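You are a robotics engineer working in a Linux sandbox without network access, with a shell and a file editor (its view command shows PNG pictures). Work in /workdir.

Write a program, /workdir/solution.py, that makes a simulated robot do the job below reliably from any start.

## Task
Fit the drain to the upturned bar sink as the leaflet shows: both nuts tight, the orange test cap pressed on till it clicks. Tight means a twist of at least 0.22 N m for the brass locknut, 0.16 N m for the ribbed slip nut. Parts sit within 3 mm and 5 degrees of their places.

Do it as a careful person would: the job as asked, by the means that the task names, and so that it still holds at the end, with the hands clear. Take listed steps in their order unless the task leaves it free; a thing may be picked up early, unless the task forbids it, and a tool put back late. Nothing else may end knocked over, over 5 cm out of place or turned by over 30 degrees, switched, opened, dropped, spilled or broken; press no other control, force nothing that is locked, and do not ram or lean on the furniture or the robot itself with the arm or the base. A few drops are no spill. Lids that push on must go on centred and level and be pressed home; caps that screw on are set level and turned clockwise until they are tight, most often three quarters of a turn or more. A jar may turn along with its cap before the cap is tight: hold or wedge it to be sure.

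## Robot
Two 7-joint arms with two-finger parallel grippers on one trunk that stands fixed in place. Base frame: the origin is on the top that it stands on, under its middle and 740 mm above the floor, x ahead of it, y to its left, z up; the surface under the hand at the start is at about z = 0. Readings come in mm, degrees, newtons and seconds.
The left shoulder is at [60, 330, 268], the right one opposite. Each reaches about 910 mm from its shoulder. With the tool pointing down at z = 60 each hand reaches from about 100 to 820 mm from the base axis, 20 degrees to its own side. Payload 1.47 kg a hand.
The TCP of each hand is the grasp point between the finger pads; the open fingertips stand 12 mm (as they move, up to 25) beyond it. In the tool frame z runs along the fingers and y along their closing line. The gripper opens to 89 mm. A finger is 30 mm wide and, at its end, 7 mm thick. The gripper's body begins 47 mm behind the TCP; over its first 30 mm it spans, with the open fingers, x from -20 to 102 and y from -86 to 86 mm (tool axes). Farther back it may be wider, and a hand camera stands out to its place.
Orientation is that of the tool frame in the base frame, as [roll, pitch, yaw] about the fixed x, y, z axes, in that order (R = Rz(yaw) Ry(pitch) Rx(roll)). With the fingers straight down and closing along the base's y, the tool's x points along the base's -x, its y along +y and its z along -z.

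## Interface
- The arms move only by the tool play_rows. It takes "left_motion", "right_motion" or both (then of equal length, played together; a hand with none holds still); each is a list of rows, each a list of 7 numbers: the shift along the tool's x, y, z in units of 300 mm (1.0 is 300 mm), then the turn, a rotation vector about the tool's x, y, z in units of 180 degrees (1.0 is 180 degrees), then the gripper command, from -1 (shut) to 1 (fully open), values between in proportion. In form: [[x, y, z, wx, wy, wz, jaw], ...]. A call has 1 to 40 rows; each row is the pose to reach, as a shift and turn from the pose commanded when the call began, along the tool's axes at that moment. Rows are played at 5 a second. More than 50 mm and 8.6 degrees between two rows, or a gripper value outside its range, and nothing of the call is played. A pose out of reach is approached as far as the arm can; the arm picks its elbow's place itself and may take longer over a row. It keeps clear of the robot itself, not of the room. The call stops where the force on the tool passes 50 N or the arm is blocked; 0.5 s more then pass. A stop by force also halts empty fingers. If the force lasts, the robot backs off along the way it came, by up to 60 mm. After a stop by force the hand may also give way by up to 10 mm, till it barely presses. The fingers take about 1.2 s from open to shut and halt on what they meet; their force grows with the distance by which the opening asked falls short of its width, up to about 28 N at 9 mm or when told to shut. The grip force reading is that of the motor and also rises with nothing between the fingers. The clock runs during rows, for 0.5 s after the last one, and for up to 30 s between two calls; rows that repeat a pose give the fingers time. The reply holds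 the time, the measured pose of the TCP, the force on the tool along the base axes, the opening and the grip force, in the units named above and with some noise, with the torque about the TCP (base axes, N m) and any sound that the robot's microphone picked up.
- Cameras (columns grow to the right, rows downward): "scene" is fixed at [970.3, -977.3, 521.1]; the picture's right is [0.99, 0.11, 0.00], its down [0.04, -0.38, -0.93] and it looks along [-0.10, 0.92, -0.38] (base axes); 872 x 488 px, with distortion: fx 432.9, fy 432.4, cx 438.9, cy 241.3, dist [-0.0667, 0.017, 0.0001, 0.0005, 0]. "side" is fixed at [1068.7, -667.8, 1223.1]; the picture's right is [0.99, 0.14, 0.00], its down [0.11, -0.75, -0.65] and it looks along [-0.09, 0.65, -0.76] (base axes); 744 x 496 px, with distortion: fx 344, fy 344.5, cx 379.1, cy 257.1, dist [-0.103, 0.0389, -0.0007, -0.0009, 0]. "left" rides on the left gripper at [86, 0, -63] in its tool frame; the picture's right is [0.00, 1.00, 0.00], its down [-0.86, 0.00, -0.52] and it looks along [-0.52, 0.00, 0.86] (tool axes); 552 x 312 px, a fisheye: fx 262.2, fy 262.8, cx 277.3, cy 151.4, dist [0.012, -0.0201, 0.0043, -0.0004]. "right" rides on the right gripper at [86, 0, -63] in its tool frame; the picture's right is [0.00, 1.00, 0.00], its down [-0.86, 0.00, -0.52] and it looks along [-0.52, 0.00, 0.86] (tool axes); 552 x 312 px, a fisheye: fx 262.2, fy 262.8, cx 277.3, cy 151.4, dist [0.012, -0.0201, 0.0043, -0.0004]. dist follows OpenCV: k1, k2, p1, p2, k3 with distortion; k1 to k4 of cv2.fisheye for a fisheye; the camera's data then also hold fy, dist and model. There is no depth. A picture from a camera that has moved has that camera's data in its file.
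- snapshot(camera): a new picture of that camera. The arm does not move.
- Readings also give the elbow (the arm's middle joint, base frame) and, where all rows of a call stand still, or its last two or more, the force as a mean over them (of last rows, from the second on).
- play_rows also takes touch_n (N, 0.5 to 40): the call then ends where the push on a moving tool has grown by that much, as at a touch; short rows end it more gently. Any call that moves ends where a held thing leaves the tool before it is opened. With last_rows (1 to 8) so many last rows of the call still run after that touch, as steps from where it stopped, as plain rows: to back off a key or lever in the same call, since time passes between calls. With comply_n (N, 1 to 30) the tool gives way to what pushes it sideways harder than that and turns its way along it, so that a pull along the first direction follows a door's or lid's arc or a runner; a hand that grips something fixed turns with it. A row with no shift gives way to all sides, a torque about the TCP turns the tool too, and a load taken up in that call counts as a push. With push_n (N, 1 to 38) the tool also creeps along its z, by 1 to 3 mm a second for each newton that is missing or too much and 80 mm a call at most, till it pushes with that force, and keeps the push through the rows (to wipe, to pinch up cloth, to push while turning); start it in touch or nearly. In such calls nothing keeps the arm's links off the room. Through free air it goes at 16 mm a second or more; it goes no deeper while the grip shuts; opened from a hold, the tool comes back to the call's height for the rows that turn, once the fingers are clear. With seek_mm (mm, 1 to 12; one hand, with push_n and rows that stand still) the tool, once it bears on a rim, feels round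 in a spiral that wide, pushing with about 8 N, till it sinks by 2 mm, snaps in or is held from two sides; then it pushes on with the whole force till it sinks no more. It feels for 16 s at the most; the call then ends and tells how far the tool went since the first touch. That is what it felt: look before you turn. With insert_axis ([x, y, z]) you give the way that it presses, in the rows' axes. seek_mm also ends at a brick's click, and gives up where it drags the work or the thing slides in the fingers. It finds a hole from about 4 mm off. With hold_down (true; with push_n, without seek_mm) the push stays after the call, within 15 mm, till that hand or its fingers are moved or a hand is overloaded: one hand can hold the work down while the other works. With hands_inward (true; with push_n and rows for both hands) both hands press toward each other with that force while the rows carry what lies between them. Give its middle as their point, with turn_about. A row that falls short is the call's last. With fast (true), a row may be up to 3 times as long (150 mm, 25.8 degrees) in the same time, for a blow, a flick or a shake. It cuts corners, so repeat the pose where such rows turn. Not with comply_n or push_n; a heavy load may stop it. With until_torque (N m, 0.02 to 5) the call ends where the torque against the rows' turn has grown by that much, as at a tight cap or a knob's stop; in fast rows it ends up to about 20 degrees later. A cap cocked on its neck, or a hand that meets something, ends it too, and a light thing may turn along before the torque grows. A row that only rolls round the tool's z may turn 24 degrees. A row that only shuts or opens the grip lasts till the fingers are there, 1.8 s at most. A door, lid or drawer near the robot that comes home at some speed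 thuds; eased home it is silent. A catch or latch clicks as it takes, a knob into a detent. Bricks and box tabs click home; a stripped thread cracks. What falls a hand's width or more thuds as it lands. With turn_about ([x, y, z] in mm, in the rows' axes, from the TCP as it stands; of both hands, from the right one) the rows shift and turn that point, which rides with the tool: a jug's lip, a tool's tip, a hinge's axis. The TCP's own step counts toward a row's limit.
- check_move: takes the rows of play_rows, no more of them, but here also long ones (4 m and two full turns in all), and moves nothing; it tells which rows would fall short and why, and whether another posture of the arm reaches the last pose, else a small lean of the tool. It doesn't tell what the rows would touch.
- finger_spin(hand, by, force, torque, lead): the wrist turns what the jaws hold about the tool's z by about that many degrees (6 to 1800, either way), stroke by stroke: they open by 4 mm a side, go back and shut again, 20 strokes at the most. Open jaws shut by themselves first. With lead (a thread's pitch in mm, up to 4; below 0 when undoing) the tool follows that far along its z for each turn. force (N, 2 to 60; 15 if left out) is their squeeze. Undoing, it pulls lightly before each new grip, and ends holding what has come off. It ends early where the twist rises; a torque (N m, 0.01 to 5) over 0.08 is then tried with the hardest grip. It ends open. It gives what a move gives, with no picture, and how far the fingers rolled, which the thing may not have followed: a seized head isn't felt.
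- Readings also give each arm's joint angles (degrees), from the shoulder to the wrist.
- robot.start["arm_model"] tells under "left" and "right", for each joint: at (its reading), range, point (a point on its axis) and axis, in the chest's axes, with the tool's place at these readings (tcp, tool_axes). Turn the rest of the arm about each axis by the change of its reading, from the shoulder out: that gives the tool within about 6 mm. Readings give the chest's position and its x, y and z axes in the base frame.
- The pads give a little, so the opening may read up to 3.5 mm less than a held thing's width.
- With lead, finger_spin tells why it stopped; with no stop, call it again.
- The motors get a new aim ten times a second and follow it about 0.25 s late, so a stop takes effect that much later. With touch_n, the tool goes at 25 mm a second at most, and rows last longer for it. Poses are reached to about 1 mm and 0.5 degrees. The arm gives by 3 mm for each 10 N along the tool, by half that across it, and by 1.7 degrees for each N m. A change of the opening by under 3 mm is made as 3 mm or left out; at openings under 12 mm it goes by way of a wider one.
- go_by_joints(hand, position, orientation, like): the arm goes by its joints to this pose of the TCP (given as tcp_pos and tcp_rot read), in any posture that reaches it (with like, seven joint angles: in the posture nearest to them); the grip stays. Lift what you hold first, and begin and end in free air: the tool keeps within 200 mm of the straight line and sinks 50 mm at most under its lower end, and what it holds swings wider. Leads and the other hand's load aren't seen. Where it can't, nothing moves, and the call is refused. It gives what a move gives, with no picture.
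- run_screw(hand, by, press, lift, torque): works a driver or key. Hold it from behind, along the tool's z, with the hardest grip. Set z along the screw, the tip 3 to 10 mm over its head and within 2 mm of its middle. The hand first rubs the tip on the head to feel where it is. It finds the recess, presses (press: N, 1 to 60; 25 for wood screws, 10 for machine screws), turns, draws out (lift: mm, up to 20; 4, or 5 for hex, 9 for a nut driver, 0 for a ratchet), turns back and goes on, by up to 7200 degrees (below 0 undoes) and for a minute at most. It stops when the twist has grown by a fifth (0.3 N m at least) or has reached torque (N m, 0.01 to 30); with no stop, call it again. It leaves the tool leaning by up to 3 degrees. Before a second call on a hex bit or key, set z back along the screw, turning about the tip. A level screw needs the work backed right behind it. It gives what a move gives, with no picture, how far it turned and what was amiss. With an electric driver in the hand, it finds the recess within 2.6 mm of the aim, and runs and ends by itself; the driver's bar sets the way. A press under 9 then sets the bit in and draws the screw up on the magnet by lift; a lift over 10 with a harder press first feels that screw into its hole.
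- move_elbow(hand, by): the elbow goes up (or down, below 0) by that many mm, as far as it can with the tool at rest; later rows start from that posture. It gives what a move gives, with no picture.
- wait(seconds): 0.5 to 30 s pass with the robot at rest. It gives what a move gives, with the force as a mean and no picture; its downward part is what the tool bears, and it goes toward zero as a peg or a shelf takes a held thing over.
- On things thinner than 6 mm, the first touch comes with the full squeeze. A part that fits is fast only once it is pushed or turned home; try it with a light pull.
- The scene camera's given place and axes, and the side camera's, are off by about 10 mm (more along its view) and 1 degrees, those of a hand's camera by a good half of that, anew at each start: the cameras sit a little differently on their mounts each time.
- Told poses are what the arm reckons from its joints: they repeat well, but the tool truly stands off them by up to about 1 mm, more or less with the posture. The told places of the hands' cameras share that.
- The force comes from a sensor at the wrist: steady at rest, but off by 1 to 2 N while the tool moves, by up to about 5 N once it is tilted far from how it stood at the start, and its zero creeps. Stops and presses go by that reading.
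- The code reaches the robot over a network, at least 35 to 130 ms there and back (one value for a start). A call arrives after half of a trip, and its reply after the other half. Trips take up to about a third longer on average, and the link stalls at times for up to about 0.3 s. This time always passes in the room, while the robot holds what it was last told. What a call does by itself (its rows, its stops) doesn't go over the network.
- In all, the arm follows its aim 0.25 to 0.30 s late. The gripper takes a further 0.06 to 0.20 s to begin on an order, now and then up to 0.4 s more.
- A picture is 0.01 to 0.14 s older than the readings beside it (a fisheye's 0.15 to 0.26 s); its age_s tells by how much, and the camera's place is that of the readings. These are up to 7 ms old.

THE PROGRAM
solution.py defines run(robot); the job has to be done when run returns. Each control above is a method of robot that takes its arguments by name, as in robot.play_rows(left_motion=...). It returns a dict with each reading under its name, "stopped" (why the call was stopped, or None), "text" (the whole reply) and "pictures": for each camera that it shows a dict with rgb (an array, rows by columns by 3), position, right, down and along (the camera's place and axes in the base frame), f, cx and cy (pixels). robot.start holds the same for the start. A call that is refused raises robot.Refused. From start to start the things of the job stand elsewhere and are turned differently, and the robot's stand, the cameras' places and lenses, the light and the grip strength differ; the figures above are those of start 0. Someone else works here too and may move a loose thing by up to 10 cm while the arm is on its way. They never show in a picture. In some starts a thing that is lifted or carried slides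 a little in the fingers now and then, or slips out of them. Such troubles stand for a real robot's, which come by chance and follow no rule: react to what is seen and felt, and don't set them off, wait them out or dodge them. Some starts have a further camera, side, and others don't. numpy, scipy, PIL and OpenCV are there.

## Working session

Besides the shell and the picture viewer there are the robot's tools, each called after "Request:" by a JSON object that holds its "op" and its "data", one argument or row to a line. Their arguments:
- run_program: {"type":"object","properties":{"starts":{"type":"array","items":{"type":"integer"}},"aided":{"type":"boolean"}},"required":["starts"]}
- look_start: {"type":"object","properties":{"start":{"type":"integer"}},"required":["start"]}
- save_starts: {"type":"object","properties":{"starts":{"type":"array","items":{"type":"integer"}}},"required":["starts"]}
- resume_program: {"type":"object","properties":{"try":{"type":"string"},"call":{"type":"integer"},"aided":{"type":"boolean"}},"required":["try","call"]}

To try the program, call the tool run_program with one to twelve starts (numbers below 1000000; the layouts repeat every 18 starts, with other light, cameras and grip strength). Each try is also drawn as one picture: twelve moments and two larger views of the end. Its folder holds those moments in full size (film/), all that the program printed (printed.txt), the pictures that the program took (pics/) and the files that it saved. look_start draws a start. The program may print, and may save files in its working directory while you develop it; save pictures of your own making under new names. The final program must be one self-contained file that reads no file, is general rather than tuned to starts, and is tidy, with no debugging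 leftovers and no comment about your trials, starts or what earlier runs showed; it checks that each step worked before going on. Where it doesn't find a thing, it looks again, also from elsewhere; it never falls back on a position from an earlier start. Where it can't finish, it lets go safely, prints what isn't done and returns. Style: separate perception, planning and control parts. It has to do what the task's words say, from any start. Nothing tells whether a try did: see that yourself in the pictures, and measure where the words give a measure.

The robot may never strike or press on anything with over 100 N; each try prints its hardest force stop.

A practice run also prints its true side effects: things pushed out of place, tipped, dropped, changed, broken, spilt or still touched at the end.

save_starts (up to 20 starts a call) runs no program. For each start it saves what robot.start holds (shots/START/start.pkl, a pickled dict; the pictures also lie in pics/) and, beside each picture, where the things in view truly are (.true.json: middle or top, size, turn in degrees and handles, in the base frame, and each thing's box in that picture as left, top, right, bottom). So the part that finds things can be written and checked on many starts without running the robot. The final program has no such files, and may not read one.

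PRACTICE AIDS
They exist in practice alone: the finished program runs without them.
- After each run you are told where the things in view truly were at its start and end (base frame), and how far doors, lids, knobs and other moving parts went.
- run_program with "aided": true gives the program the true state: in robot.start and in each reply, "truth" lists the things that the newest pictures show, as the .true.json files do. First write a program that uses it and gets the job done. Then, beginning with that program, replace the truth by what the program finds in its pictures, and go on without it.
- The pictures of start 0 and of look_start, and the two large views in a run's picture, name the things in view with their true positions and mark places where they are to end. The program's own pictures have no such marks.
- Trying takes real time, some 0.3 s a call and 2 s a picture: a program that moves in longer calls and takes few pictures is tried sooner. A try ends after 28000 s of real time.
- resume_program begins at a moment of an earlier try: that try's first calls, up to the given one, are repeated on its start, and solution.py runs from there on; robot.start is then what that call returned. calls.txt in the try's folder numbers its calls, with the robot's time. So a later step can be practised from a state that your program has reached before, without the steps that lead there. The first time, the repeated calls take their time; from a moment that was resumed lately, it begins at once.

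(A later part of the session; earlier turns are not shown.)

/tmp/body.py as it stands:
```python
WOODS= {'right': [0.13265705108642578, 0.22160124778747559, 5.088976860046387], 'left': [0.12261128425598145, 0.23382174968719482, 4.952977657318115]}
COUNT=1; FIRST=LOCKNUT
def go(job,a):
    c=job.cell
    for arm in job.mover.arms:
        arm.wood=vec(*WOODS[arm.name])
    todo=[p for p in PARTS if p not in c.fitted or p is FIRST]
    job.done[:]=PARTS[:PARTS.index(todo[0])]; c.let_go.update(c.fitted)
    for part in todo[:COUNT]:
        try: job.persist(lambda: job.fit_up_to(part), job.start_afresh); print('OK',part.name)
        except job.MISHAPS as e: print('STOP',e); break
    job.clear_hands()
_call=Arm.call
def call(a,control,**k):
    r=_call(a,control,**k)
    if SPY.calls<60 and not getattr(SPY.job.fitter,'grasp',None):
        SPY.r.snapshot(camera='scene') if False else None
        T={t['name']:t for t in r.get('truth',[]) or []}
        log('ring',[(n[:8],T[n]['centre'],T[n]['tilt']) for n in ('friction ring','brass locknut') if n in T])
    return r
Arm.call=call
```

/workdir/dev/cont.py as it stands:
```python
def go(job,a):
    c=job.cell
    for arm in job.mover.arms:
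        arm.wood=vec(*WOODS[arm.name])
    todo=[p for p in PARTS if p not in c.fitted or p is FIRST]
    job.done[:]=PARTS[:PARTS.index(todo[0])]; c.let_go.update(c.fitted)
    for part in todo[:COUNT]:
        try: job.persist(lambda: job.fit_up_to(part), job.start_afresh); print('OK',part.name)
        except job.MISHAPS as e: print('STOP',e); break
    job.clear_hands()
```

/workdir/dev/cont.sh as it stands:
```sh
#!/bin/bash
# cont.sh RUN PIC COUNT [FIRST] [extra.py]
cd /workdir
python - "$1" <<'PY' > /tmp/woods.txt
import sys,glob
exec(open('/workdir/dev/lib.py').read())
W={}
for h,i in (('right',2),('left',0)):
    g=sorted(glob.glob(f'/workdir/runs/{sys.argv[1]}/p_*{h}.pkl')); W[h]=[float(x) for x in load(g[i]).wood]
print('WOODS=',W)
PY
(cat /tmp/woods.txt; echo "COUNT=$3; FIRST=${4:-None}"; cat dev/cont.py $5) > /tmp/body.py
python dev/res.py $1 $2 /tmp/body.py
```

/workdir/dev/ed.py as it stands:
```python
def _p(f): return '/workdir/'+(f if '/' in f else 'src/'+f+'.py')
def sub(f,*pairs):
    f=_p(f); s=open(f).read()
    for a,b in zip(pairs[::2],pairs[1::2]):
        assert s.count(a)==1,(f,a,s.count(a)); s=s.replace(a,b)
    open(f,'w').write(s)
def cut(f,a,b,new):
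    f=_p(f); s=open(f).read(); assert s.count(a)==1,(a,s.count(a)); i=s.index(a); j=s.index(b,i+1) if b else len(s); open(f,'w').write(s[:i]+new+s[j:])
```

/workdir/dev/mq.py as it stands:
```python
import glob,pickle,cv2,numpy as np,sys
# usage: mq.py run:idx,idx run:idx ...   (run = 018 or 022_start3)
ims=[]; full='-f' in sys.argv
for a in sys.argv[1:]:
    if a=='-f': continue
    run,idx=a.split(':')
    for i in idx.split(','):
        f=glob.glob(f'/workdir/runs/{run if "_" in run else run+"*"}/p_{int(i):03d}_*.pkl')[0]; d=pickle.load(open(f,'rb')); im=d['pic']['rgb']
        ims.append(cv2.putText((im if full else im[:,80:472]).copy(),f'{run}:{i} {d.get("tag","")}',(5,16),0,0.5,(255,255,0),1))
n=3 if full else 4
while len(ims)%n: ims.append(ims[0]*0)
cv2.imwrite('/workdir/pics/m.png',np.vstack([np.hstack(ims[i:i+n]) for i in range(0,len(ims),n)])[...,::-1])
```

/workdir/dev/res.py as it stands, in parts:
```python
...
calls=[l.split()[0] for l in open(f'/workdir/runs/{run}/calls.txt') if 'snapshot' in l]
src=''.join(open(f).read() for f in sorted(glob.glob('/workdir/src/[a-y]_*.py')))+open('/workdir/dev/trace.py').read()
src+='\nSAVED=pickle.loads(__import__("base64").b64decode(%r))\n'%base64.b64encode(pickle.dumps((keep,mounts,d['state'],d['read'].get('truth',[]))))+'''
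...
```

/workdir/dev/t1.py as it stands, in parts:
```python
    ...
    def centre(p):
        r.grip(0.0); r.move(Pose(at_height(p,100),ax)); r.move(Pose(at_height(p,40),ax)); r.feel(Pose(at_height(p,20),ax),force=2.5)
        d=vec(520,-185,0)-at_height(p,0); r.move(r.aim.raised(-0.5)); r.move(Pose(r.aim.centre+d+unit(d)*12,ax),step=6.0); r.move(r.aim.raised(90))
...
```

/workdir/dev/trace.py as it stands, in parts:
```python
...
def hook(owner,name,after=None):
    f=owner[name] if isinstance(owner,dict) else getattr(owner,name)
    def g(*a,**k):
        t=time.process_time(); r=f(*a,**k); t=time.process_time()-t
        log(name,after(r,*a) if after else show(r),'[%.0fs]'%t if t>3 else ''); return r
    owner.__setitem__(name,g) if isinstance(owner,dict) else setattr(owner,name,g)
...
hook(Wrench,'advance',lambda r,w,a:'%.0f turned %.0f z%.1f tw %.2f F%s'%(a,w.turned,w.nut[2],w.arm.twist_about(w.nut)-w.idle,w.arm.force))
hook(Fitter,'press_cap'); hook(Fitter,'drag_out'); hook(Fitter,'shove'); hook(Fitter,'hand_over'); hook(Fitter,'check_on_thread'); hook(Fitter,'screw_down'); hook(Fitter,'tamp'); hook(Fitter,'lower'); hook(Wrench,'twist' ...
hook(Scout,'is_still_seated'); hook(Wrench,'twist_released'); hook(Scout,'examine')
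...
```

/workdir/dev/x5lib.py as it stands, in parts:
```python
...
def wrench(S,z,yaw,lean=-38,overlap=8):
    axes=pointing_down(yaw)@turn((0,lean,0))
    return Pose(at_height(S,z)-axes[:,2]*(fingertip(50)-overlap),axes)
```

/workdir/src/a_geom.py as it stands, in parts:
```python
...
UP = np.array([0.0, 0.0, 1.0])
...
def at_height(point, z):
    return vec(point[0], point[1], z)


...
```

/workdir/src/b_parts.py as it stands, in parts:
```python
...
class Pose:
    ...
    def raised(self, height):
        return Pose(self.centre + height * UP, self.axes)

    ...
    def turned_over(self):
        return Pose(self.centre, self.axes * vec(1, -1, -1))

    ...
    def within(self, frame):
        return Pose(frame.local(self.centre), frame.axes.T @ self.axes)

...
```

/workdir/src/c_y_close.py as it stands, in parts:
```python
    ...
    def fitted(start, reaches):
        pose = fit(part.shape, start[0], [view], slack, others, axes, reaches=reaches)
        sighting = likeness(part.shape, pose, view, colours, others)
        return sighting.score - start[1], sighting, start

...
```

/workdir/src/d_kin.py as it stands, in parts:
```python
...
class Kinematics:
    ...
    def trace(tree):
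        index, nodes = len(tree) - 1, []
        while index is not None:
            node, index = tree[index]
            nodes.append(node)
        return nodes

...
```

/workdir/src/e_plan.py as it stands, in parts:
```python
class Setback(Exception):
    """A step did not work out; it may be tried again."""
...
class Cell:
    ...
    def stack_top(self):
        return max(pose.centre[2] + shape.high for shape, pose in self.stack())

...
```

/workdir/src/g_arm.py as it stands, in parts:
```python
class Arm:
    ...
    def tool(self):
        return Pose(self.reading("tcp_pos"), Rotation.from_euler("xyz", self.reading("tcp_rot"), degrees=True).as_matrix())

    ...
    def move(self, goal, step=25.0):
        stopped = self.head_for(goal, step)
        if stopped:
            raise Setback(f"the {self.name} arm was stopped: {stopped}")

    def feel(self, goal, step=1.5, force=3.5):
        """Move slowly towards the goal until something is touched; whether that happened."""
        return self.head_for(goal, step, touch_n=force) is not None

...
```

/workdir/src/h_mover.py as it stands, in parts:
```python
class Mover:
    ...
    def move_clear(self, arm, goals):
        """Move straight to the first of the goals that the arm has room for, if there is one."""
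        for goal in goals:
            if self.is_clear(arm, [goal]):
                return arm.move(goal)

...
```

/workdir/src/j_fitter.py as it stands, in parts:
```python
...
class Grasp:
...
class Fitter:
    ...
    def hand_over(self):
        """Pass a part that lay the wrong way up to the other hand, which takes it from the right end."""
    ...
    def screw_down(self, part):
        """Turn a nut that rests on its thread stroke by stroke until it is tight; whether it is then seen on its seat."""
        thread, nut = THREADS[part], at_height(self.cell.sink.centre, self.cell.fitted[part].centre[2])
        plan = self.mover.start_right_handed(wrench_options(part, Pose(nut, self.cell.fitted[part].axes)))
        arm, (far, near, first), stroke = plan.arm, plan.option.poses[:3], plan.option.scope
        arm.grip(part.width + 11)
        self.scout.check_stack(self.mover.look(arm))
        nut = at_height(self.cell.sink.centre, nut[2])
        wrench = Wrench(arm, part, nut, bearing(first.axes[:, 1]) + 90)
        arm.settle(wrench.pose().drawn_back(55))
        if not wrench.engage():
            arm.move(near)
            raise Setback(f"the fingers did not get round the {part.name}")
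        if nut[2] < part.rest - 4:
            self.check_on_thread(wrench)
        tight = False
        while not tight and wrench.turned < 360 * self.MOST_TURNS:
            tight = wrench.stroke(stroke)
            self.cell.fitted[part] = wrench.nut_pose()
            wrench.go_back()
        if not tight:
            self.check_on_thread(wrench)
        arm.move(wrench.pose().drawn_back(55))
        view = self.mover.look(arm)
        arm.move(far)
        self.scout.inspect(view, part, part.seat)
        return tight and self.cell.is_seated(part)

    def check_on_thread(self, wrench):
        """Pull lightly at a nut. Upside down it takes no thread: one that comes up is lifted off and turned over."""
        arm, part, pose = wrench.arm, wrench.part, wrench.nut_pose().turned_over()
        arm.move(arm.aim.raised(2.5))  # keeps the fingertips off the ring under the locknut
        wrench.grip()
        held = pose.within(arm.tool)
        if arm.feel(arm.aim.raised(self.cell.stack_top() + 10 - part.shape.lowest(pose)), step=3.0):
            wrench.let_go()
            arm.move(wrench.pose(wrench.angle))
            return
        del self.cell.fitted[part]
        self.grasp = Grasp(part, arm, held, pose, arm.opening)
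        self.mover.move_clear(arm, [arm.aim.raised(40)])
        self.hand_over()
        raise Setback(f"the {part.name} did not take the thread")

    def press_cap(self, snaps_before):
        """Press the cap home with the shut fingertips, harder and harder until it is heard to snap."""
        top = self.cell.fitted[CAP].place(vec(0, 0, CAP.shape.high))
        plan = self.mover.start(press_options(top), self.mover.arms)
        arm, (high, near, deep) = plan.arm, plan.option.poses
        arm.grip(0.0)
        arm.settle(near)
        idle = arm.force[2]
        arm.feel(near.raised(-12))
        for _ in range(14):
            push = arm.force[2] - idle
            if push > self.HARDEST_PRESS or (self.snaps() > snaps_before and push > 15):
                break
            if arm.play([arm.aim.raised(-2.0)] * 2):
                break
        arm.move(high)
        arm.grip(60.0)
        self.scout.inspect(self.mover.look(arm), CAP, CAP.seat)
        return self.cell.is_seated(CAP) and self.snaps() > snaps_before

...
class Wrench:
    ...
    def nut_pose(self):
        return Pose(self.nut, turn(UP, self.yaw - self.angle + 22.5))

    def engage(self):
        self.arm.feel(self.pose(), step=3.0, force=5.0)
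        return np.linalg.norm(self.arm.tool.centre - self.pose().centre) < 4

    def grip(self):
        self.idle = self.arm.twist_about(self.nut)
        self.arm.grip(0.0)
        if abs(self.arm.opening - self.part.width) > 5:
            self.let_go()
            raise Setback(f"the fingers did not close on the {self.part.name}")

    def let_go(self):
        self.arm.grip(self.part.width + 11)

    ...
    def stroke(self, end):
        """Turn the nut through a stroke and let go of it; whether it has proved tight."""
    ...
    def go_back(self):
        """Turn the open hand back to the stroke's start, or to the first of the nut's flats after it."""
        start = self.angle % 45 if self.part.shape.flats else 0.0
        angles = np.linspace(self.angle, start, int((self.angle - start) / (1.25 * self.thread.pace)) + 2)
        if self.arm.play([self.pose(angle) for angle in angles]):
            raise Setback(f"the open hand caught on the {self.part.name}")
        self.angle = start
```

```bash
cd /workdir; python - <<'E'
exec(open('dev/ed.py').read())
sub('j_fitter',
'''        if nut[2] < part.rest - 4:
            self.check_on_thread(wrench)
        tight = False
        while not tight and wrench.turned < 360 * self.MOST_TURNS:
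            tight = wrench.stroke(stroke)
            self.cell.fitted[part] = wrench.nut_pose()
            wrench.go_back()
        if not tight:
            self.check_on_thread(wrench)
''','''        for count in itertools.count():
            tight = wrench.stroke(stroke)
            self.cell.fitted[part] = wrench.nut_pose()
            wrench.go_back()
            if tight or wrench.turned >= 360 * self.MOST_TURNS:
                break
            if count == 0 and wrench.pull(self.cell.stack_top() + 10):
                self.turn_over(wrench)
                raise Setback(f"the {part.name} did not take the thread")
''',
'''    def engage(self):
''','''    def pull(self, height):
        """Pull lightly at the nut; whether it came off up to that height. One that had dropped past its thread catches on it."""
        arm = self.arm
        arm.move(arm.aim.raised(2.5))  # keeps the fingertips off the ring under the locknut
        self.grip()
        start = arm.tool.centre[2]
        caught = arm.feel(arm.aim.raised(height - self.part.shape.low - self.nut[2]))
        risen = arm.tool.centre[2] - start
        if not caught:
            self.nut = self.nut + risen * UP
            return True
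        if risen > 4:
            self.nut, self.turned = at_height(self.nut, self.part.rest), 0.0
        self.let_go()
        arm.move(self.pose(self.angle))
        return False

    def engage(self):
''')
cut('j_fitter','    def check_on_thread(self, wrench):','    def press_cap(','''    def turn_over(self, wrench):
        """Turn over the nut that the wrench has lifted off: it looks much the same upside down, but then takes no thread."""
        arm, part, pose = wrench.arm, wrench.part, wrench.nut_pose().turned_over()
        self.grasp = Grasp(part, arm, pose.within(arm.tool), self.cell.fitted.pop(part).turned_over(), arm.opening)
        self.mover.move_clear(arm, [arm.aim.raised(40)])
        self.hand_over()

''')
sub('dev/trace.py',"hook(Fitter,'check_on_thread')","hook(Wrench,'pull',lambda r,w,h:'%s z%.1f'%(r,w.nut[2]))")
E
awk '{n=substr($1,2)+0} n>=305 && n<=500 || n>=630 && n<=790' runs/069_start164/log.txt | cut -c1-170 | grep -v "text play\|stopped play\|park\|grip right\|grip left\|advance\|look_closer\|nearby\| start "
```

```text
#310 p32 457s sight_again tailpiece washer [372.  340.4   6.2] t0.0 y0 s=1.35| err [-1.   1.4  0.2] t0 y138.0 
#316 p33 463s sight_again tailpiece washer [372.3 339.7   6.2] t0.0 y0 s=1.28| err [-0.7  0.7  0.2] t0 y138.0 
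#321 p33 472s feel False right [368.1 338.1  29.4] F[ 0.2 -0.2  0.1] w52.9 short 0.4 
#324 p33 476s >> Setback: the fingers did not close on the tailpiece washer.
#332 p34 486s sight_stack [492.6 128.5 140. ] t0.0 y69 s=0.66| err [-0.4  1.5  0. ] t0 y-23.0 
#332 p34 486s sight_on_stack locknut [492.7 128.5 111.2] t0.1 y112 s=1.51| err [-0.3  1.5  0.2] t0 y23.0 
#332 p34 486s is_still_seated True 
#340 p35 496s sight_again tailpiece washer [355.3 372.7  15.3] t0.0 y0 s=0.13| err [ 28.3 -17.3   9.3] t0 y135.0 
#340 p35 496s note_loose  cap[632 408  14]3 iece[352 436  41]3  nut[554 541  13]4 sher[327 391   6]2 
#340 p35 496s >> Setback: the tailpiece washer is no longer where it was.
#347 p36 505s sight_stack [492.6 128.3 140. ] t0.0 y69 s=0.64| err [-0.4  1.3  0. ] t0 y-23.0 
#347 p36 505s sight_on_stack locknut [492.6 128.3 111.3] t0.2 y112 s=1.49| err [-0.4  1.3  0.3] t0 y23.0 
#347 p36 505s is_still_seated True 
#351 p37 513s sight_again tailpiece washer [326.1 390.8   6.2] t0.0 y3 s=1.25| err [-0.9  0.8  0.2] t0 y135.0 
#358 p38 522s sight_again tailpiece washer [326.2 390.7   6.2] t0.0 y5 s=1.27| err [-0.8  0.7  0.2] t0 y135.0 
#358 p38 522s examine None [3s]
#362 p39 529s sight_again tailpiece washer [326.1 390.8   6.2] t0.0 y5 s=1.20| err [-0.9  0.8  0.2] t0 y135.0 
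#366 p40 534s sight_again tailpiece washer [326.1 390.9   6.2] t0.0 y0 s=1.28| err [-0.9  0.9  0.2] t0 y135.0 
#371 p40 543s feel False right [324.8 388.4  30.1] F[ 0.1 -0.5  0. ] w53.6 short 0.3 
#376 p41 548s sight_held tailpiece washer from [-7.2 -0.  22.9] ax23.3 to [-7.6 -1.1 23.8] t155.2 y76 s=1.43 ax23.9 | err [ 0.8 -0.9  1.9] t0 
#379 p41 563s feel True right [327.1 298.4  30.6] F[ 0.2 -0.7  0.8] w37.5 short 3.7 
#387 p42 574s sight_again tailpiece washer [326.9 301.1   6.2] t0.0 y0 s=1.28| err [-0.1  1.1  0.2] t0 y127.0 
#390 p43 578s sight_again tailpiece washer [327.  301.2   6.2] t0.0 y0 s=1.24| err [0.  1.2 0.2] t0 y127.0 
#392 p43 584s feel False right [326.7 301.   27.5] F[ 0.  -0.2 -0.1] w53.6 short 0.3 
#397 p44 589s sight_held tailpiece washer from [ 0.3 -0.  21.3] ax-0.1 to [ 0.3 -1.6 21.1] t179.6 y30 s=0.73 ax-0.4 | err [ 0.8 -1.   0. ] t0 
#404 p45 597s sight_held tailpiece washer from [ 0.3 -0.  21.3] ax-0.1 to [ 0.3 -1.1 20.7] t179.7 y30 s=1.23 ax0.3 | err [ 0.8 -0.9 -0.5] t0 
#404 p45 597s sight_stack [492.8 127.9 140. ] t0.0 y69 s=0.64| err [-0.2  0.9  0. ] t0 y-23.0 
#411 p45 606s feel True right [493.  127.3 164.2] F[ 0.  -0.5  0. ] w37.5 short 4.6 
#411 p45 606s lower True 
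#415 p46 610s sight_stack [492.6 128.4 140. ] t0.0 y69 s=0.48| err [-0.4  1.4  0. ] t0 y-23.0 
#415 p46 610s sight_on_stack tailpiece washer [492.4 129.1 141.4] t0.7 y-30 s=1.54| err [-0.6  2.1  0.4] t0 y99.0 
#415 p46 610s >> Fitted: tailpiece washer.
#419 p47 617s sight_again tailpiece [350.  438.   37.5] t0.0 y0 s=1.51| err [-0.  -1.  -0.5] t0 y-62.0 
#425 p48 624s sight_again tailpiece [350.2 438.5  37.5] t0.0 y0 s=1.52| err [ 0.2 -0.5 -0.5] t0 y-62.0 
#430 p48 633s feel False left [353.2 440.4  67.1] F[-0.8  0.3 -0.6] w47.1 short 0.5 
#435 p49 638s sight_held tailpiece from [ 8.6 -0.  28.5] ax-23.0 to [12.3 -0.3 37.8] t154.6 y47 s=1.25 ax-24.5 | err [-2.6  0.2 -7.9] t0 
#442 p50 650s sight_held tailpiece from [12.3 -0.3 37.8] ax-24.5 to [14.9 -0.  45. ] t156.0 y47 s=1.62 ax-23.2 | err [-0.1  0.1 -0.3] t2 
#442 p50 650s sight_stack [492.6 126.9 140. ] t0.0 y69 s=0.47| err [-0.4 -0.1  0. ] t0 y-23.0 
#447 p50 659s feel True left [497.6 127.3 227.8] F[-0.8  0.  -0.4] w31.3 short 3.6 
#447 p50 659s lower True 
#451 p51 662s sight_stack [492.8 126.9 140. ] t0.0 y69 s=0.49| err [-0.2 -0.1  0. ] t0 y-23.0 
#451 p51 662s sight_on_stack tailpiece [492.6 127.3 180.5] t0.5 y-45 s=1.55| err [-0.4 -0.7  0.5] t0 y-101.0 
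#451 p51 662s >> Fitted: tailpiece.
#459 p52 677s sight_again slip nut [553.9 548.9   9.1] t0.0 y-1 s=1.64| err [-0.1  0.9  0.1] t0 y114.0 
#465 p53 682s sight_again slip nut [553.8 548.4   9.1] t0.0 y-1 s=1.50| err [-0.2  0.4  0.1] t0 y114.0 
#467 p53 688s feel False left [551.5 540.1  27.9] F[-0.5  0.2  0.3] w64.9 short 0.4 
#472 p54 694s sight_held slip nut from [ 0.3 -0.  20.7] ax23.2 to [ 0.3 -0.7 20.8] t156.7 y77 s=1.40 ax22.5 | err [ 0.7 -0.3 -0.7] t0 
#479 p55 702s sight_held slip nut from [ 0.3 -0.7 20.8] ax22.5 to [ 0.3 -0.8 20.7] t156.9 y77 s=1.44 ax22.3 | err [ 1.3 -0.3 -0.3] t1 
#479 p55 702s sight_stack [492.  128.1 140. ] t0.0 y69 s=0.46| err [-1.   1.1  0. ] t0 y-23.0 
#487 p55 719s feel False left [496.7 119.9 187.5] F[-0.5  0.3 -0.5] w50.4 short 0.5 
#487 p55 719s lower True 
#491 p56 723s sight_stack [491.9 127.8 140. ] t0.0 y69 s=0.45| err [-1.1  0.8  0. ] t0 y-23.0 
#491 p56 723s sight_on_stack slip nut [491.9 127.8 156.7] t0.1 y44 s=1.54| err [-1.1  0.8  7.7] t0 y161.0 
#633 p60 989s sight_again test cap [633.3 411.8   9.7] t0.0 y-0 s=1.73| err [-0.7 -0.2 -0.3] t0 y178.0 
#639 p61 995s sight_again test cap [633.8 412.1   9.7] t0.0 y-0 s=1.58| err [-0.2  0.1 -0.3] t0 y178.0 
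#644 p61 1003s feel False left [638.4 404.2  28.9] F[-0.6  0.  -0.4] w54.5 short 0.8 
#649 p62 1009s >> Setback: the test cap is not in the hand.
#650 p62 1010s >> Setback: the left arm was stopped: stopped in row 1 (left hand): the held thing left the tool; the commanded pose is now the measured one.
#659 p63 1023s sight_stack [492.2 125.4 140. ] t0.0 y69 s=0.52| err [-0.8  0.4  0. ] t0 y-24.0 
#659 p63 1023s sight_on_stack slip nut [492.2 125.3 140. ] t0.7 y-101 s=1.48| err [-0.8  0.3  0. ] t0 y160.0 
#659 p63 1023s is_still_seated True 
#664 p64 1030s find_board ([627.3 605.4  -0. ] t0.0 y177, 0.49) 
#664 p64 1030s note_loose  
#664 p64 1030s sight_on_sink () 
#664 p64 1030s note_loose  
#667 p65 1034s find_board ([627.3 603.7   0. ] t0.0 y177, 0.46) 
#667 p65 1034s note_loose  
#667 p65 1034s sight_on_sink () 
#667 p65 1034s note_loose  cap[531 413  24]90 
#674 p66 1044s sight_again test cap [533.4 411.4  30.7] t0.0 y-122 s=0.96| err [-0.6  1.4  1.7] t90 y-24.0 
#674 p66 1044s note_loose  
#674 p66 1044s >> Setback: the test cap is no longer where it was.
#689 p68 1066s find_sink ([492.  126.7 140. ] t0.0 y66, 0.80) 
#694 p69 1072s sight_stack [492.  126.6 140. ] t0.0 y66 s=0.55| err [-1.   1.6  0. ] t0 y-24.0 
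#703 p70 1083s sight_stack [491.6 127.1 140. ] t0.0 y66 s=0.58| err [-1.4  2.1  0. ] t0 y-24.0 
#703 p70 1083s sight_on_stack slip nut [491.7 127.  140. ] t0.9 y-104 s=1.64| err [-1.3  2.   0. ] t0 y160.0 
#703 p70 1083s is_still_seated True 
#707 p71 1088s find_board ([489.3 413.7  -0. ] t0.0 y89, 0.61) 
#707 p71 1088s note_loose  cap[523 410  14]8 
#714 p72 1098s sight_again test cap [534.8 411.5  29.1] t87.1 y-28 s=1.58| err [0.8 1.5 0.1] t90 y-24.0 
#720 p73 1106s sight_again test cap [533.5 410.3  28.8] t89.9 y-22 s=1.56| err [-0.5  0.3 -0.2] t90 y-24.0 
#729 p74 1118s sight_again test cap [533.7 410.8  28.9] t89.2 y-23 s=1.57| err [-0.3  0.8 -0.1] t90 y-24.0 
#729 p74 1118s examine None [3s]
#734 p75 1125s sight_again test cap [534.8 411.7  29.1] t92.3 y155 s=1.62| err [0.8 1.7 0.1] t90 y-24.0 
#740 p76 1132s sight_again test cap [534.1 410.8  28.9] t90.8 y-23 s=1.50| err [ 0.1  0.8 -0.1] t90 y-24.0 
#742 p76 1138s feel False left [532.6 407.6  46.7] F[-0.7  0.5 -0.2] w54.1 short 0.4 
#747 p77 1144s sight_held test cap from [-0.4 -0.  18. ] ax-56.1 to [-0.2 -0.2 17.9] t100.0 y96 s=1.39 ax-56.1 | err [ 0.1 -0.5 -0.2] t90 
#755 p78 1152s sight_held test cap from [-0.2 -0.2 17.9] ax-56.1 to [-0.1 -0.2 18. ] t100.3 y96 s=1.41 ax-56.1 | err [-0.2 -0.   1.1] t29 
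#755 p78 1152s sight_stack [491.8 125.1 140. ] t0.0 y66 s=0.61| err [-1.2  0.1 -0. ] t0 y-24.0 
#762 p78 1163s feel True left [500.4 140.2 216.2] F[-1.2 -0.6  0.1] w40.0 short 2.9 
#762 p78 1163s lower True 
#766 p79 1167s sight_stack [491.5 123.5 140. ] t0.0 y66 s=0.46| err [-1.5 -1.5  0. ] t0 y-24.0 
#766 p79 1167s sight_on_stack test cap [491.5 123.6 213.1] t0.2 y-60 s=1.36| err [-0.5 -1.4  0.1] t0 y32.0 
#776 p79 1184s feel True right [491.  123.9 247.1] F[ 0.2 -0.4  0.4] w0.0 short 5.6 
#787 p80 1195s sight_stack [492.1 127.3 140. ] t0.0 y66 s=0.53| err [-0.9  2.3  0. ] t0 y-24.0 
#787 p80 1195s sight_on_stack test cap [491.9 127.6 211.9] t0.1 y-60 s=1.66| err [-1.1  1.6 -0.1] t0 y32.0 
#787 p80 1195s press_cap True 
#787 p80 1195s >> Fitted: test cap.
```

```bash
cd /workdir; dev/cont.sh 069_start166 54 1 SLIP_NUT
```

```text
call 522
```

Request:
{"op": "resume_program", "data": {
  "try": "069_start166",
  "call": 522,
  "aided": true
}}

```text
start 166: the program ran to its end; ended at 1202 s after 290 calls; force stops 0; side effects: none; picture: runs/070_start166/film.png
truly, at the start (base frame, mm): upturned bar sink middle [420.0, 36.0, 70.0], turned 51.0 degrees; rubber gasket middle [280.0, -229.0, 23.0], turned 45.0 degrees; friction ring middle [174.0, -221.0, 22.0], turned 45.0 degrees; tailpiece washer middle [680.0, 70.0, 6.0], turned -172.0 degrees; flanged tailpiece middle [476.0, 290.0, 17.0], turned -126.0 degrees; brass locknut middle [168.0, -115.0, 27.0], turned 45.0 degrees; ribbed slip nut middle [718.0, 267.0, 15.0], turned -118.0 degrees; test cap middle [588.0, 177.0, 19.0], turned 101.0 degrees; leaflet middle [281.0, 324.0, 133.0], turned 46.0 degrees; ring board middle [199.0, -196.0, 11.0], turned 45.0 degrees
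truly, at the end (base frame, mm): upturned bar sink middle [417.0, 37.0, 70.0], turned 47.0 degrees; rubber gasket middle [416.0, 37.0, 102.0], turned -9.0 degrees; friction ring middle [416.0, 37.0, 105.0], turned -7.0 degrees; tailpiece washer middle [416.0, 37.0, 141.0], turned 166.0 degrees; flanged tailpiece middle [416.0, 37.0, 180.0], turned -76.0 degrees; brass locknut middle [417.0, 37.0, 111.0], turned 177.0 degrees; ribbed slip nut middle [417.0, 37.0, 140.0], turned -45.0 degrees; test cap middle [587.0, 178.0, 19.0], turned 101.0 degrees; leaflet middle [281.0, 324.0, 133.0], turned 46.0 degrees; pipe board middle [618.0, 230.0, 15.0], turned 47.0 degrees
#0 Setback: the slip nut is hung up.
#22 Setback: the tailpiece is hung up.
#34 Setback: the sink is no longer where it was.
#53 Setback: the tailpiece is no longer where it was.
#63 Setback: the sink is no longer where it was.
#76 Setback: the sink is no longer where it was.
#117 Setback: the sink is no longer where it was.
#133 Setback: the sink is no longer where it was.
#149 Setback: the sink is no longer where it was.
#179 Setback: the slip nut is no longer where it was.
#284 OK slip nut
```

```bash
cd /workdir; cut -c1-170 runs/070_start166/log.txt | grep -v "text play\|stopped play\|park\|grip right\|grip left\|advance\|look_closer\|nearby\| start "; python dev/mq.py 070_start166:1,2,3,4,5,6,7,8
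```

```text
#0 p0 728s >> Setback: the slip nut is hung up.
#16 p1 747s sight_stack [416.4  37.7 140. ] t0.0 y51 s=0.51| err [-1.6  1.7  0. ] t0 y47.0 
#16 p1 747s sight_on_stack tailpiece [416.5  37.5 176.8] t1.2 y105 s=1.54| err [-1.5  1.5 -3.2] t0 y-73.0 
#22 p2 756s sight_stack [415.7  34.9 140. ] t0.0 y51 s=0.42| err [-2.3 -1.1  0. ] t0 y47.0 
#22 p2 756s sight_on_stack tailpiece [415.6  34.9 179.7] t1.2 y105 s=1.32| err [-2.4 -1.1 -0.3] t0 y-73.0 
#22 p2 756s is_still_seated False 
#22 p2 756s >> Setback: the tailpiece is hung up.
#27 p3 763s sight_stack [417.4  33.7 140. ] t0.0 y51 s=0.33| err [-0.6 -2.3  0. ] t0 y47.0 
#27 p3 763s sight_on_stack tailpiece washer [417.5  33.9 131.2] t0.1 y-16 s=1.14| err [-0.5 -2.1 -9.8] t0 y167.0 
#34 p4 771s sight_stack [416.6  34.  140. ] t0.0 y51 s=0.28| err [-1.4 -2.   0. ] t0 y47.0 
#34 p4 771s >> Setback: the sink is no longer where it was.
#45 p6 786s find_sink ([416.3  34.3 140. ] t0.0 y47, 0.77) 
#50 p7 792s sight_stack [417.3  34.9 140. ] t0.0 y47 s=0.30| err [-0.7 -1.1 -0. ] t0 y47.0 
#50 p7 792s >> Fitted: tailpiece washer.
#53 p8 794s sight_again tailpiece [393.7  34.2 176.9] t2.9 y105 s=0.77| err [-24.3  -1.8  -3.1] t0 y-73.0 
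#53 p8 794s note_loose  cap[587 178  14]4  nut[416  33 177]0 
#53 p8 794s >> Setback: the tailpiece is no longer where it was.
#58 p9 801s sight_stack [417.3  33.8 140. ] t0.0 y47 s=0.32| err [-0.7 -2.2  0. ] t0 y47.0 
#58 p9 801s sight_on_stack tailpiece washer [417.4  33.9 131.7] t0.1 y47 s=1.13| err [-0.6 -2.1 -9.3] t0 y167.0 
#63 p10 807s sight_stack [417.  34. 140.] t0.0 y47 s=0.29| err [-1. -2.  0.] t0 y47.0 
#63 p10 807s >> Setback: the sink is no longer where it was.
#71 p12 816s find_sink ([416.3  34.5 140. ] t0.0 y47, 0.77) 
#76 p13 822s sight_stack [417.6  34.8 140. ] t0.0 y47 s=0.29| err [-0.4 -1.2 -0. ] t0 y47.0 
#76 p13 822s >> Setback: the sink is no longer where it was.
#108 p15 865s find_sink ([415.9  35.5 140. ] t0.0 y46, 0.77) 
#117 p16 878s sight_stack [417.4  34.6 140. ] t0.0 y46 s=0.29| err [-0.6 -1.4 -0. ] t0 y47.0 
#117 p16 878s >> Setback: the sink is no longer where it was.
#127 p18 892s find_sink ([415.9  35.2 140. ] t0.0 y46, 0.77) 
#133 p19 903s sight_stack [417.2  34.8 140. ] t0.0 y46 s=0.29| err [-0.8 -1.2 -0. ] t0 y47.0 
#133 p19 903s >> Setback: the sink is no longer where it was.
#143 p21 916s find_sink ([416.3  35.1 140. ] t0.0 y46, 0.78) 
#149 p22 925s sight_stack [417.2  34.6 140. ] t0.0 y46 s=0.29| err [-0.8 -1.4 -0. ] t0 y47.0 
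#149 p22 925s >> Setback: the sink is no longer where it was.
#161 p24 940s find_sink ([416.5  35.5 140. ] t0.0 y47, 0.79) 
#169 p25 954s sight_stack [417.2  34.6 140. ] t0.0 y47 s=0.31| err [-0.8 -1.4  0. ] t0 y47.0 
#169 p25 954s >> Fitted: tailpiece washer.
#173 p26 959s sight_stack [416.1  34.6 140. ] t0.0 y47 s=0.43| err [-1.9 -1.4 -0. ] t0 y47.0 
#173 p26 959s sight_on_stack tailpiece [416.4  34.7 179.3] t2.5 y47 s=1.33| err [-1.6 -1.3 -0.7] t0 y-73.0 
#173 p26 959s >> Fitted: tailpiece.
#179 p27 967s sight_again slip nut [418.1  25.4 175.3] t5.3 y-147 s=0.86| err [  1.1 -10.6  35.3] t0 y77.0 
#179 p27 967s note_loose  cap[587 178  14]4 
#179 p27 967s >> Setback: the slip nut is no longer where it was.
#187 p28 977s sight_stack [417.5  34.4 140. ] t0.0 y47 s=0.41| err [-0.5 -1.6 -0. ] t0 y47.0 
#187 p28 977s sight_on_stack tailpiece [417.6  34.1 177.9] t1.1 y47 s=1.40| err [-0.4 -1.9 -2.1] t0 y-73.0 
#187 p28 977s is_still_seated True 
#197 p29 993s sight_stack [417.   36.4 140. ] t0.0 y47 s=0.47| err [-1.   0.4 -0. ] t0 y47.0 
#197 p29 993s sight_on_stack slip nut [417.   36.4 140.3] t0.6 y47 s=1.66| err [0.  0.4 0.3] t0 y77.0 
#207 p30 1004s sight_stack [416.3  36.4 140. ] t0.0 y47 s=0.59| err [-1.7  0.4 -0. ] t0 y47.0 
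#210 p30 1011s feel False right [412.3  43.4 151.5] F[ 0.3 -0.1  0.2] w60.7 short 1.0 
#217 p30 1028s feel True right [411.5  44.3 160.4] F[ 0.3  0.1 -0.5] w49.2 short 90.2 
#219 p30 1030s pull False z149.0 
#269 p30 1174s twist 0.25 
#270 p30 1174s twist 0.26 
#271 p30 1175s twist 0.69 
#272 p30 1176s twist 0.69 
#272 p30 1176s tighten True 
#273 p30 1178s twist 0.71 
#274 p30 1179s twist 0.66 
#275 p30 1180s twist 0.63 
#277 p30 1182s twist -0.01 
#278 p30 1184s twist -0.01 
#279 p30 1184s twist -0.00 
#279 p30 1184s twist_released 0.67 
#284 p31 1192s sight_stack [414.8  36.9 140. ] t0.0 y47 s=0.63| err [-2.2 -0.1 -0. ] t0 y47.0 
#284 p31 1192s sight_on_stack slip nut [414.8  37.  139.7] t0.5 y20 s=1.73| err [-2.2 -0.  -0.3] t0 y-45.0 
#284 p31 1192s screw_down True 
#284 p31 1192s >> Fitted: slip nut.
#284 p31 1192s >> OK slip nut
```

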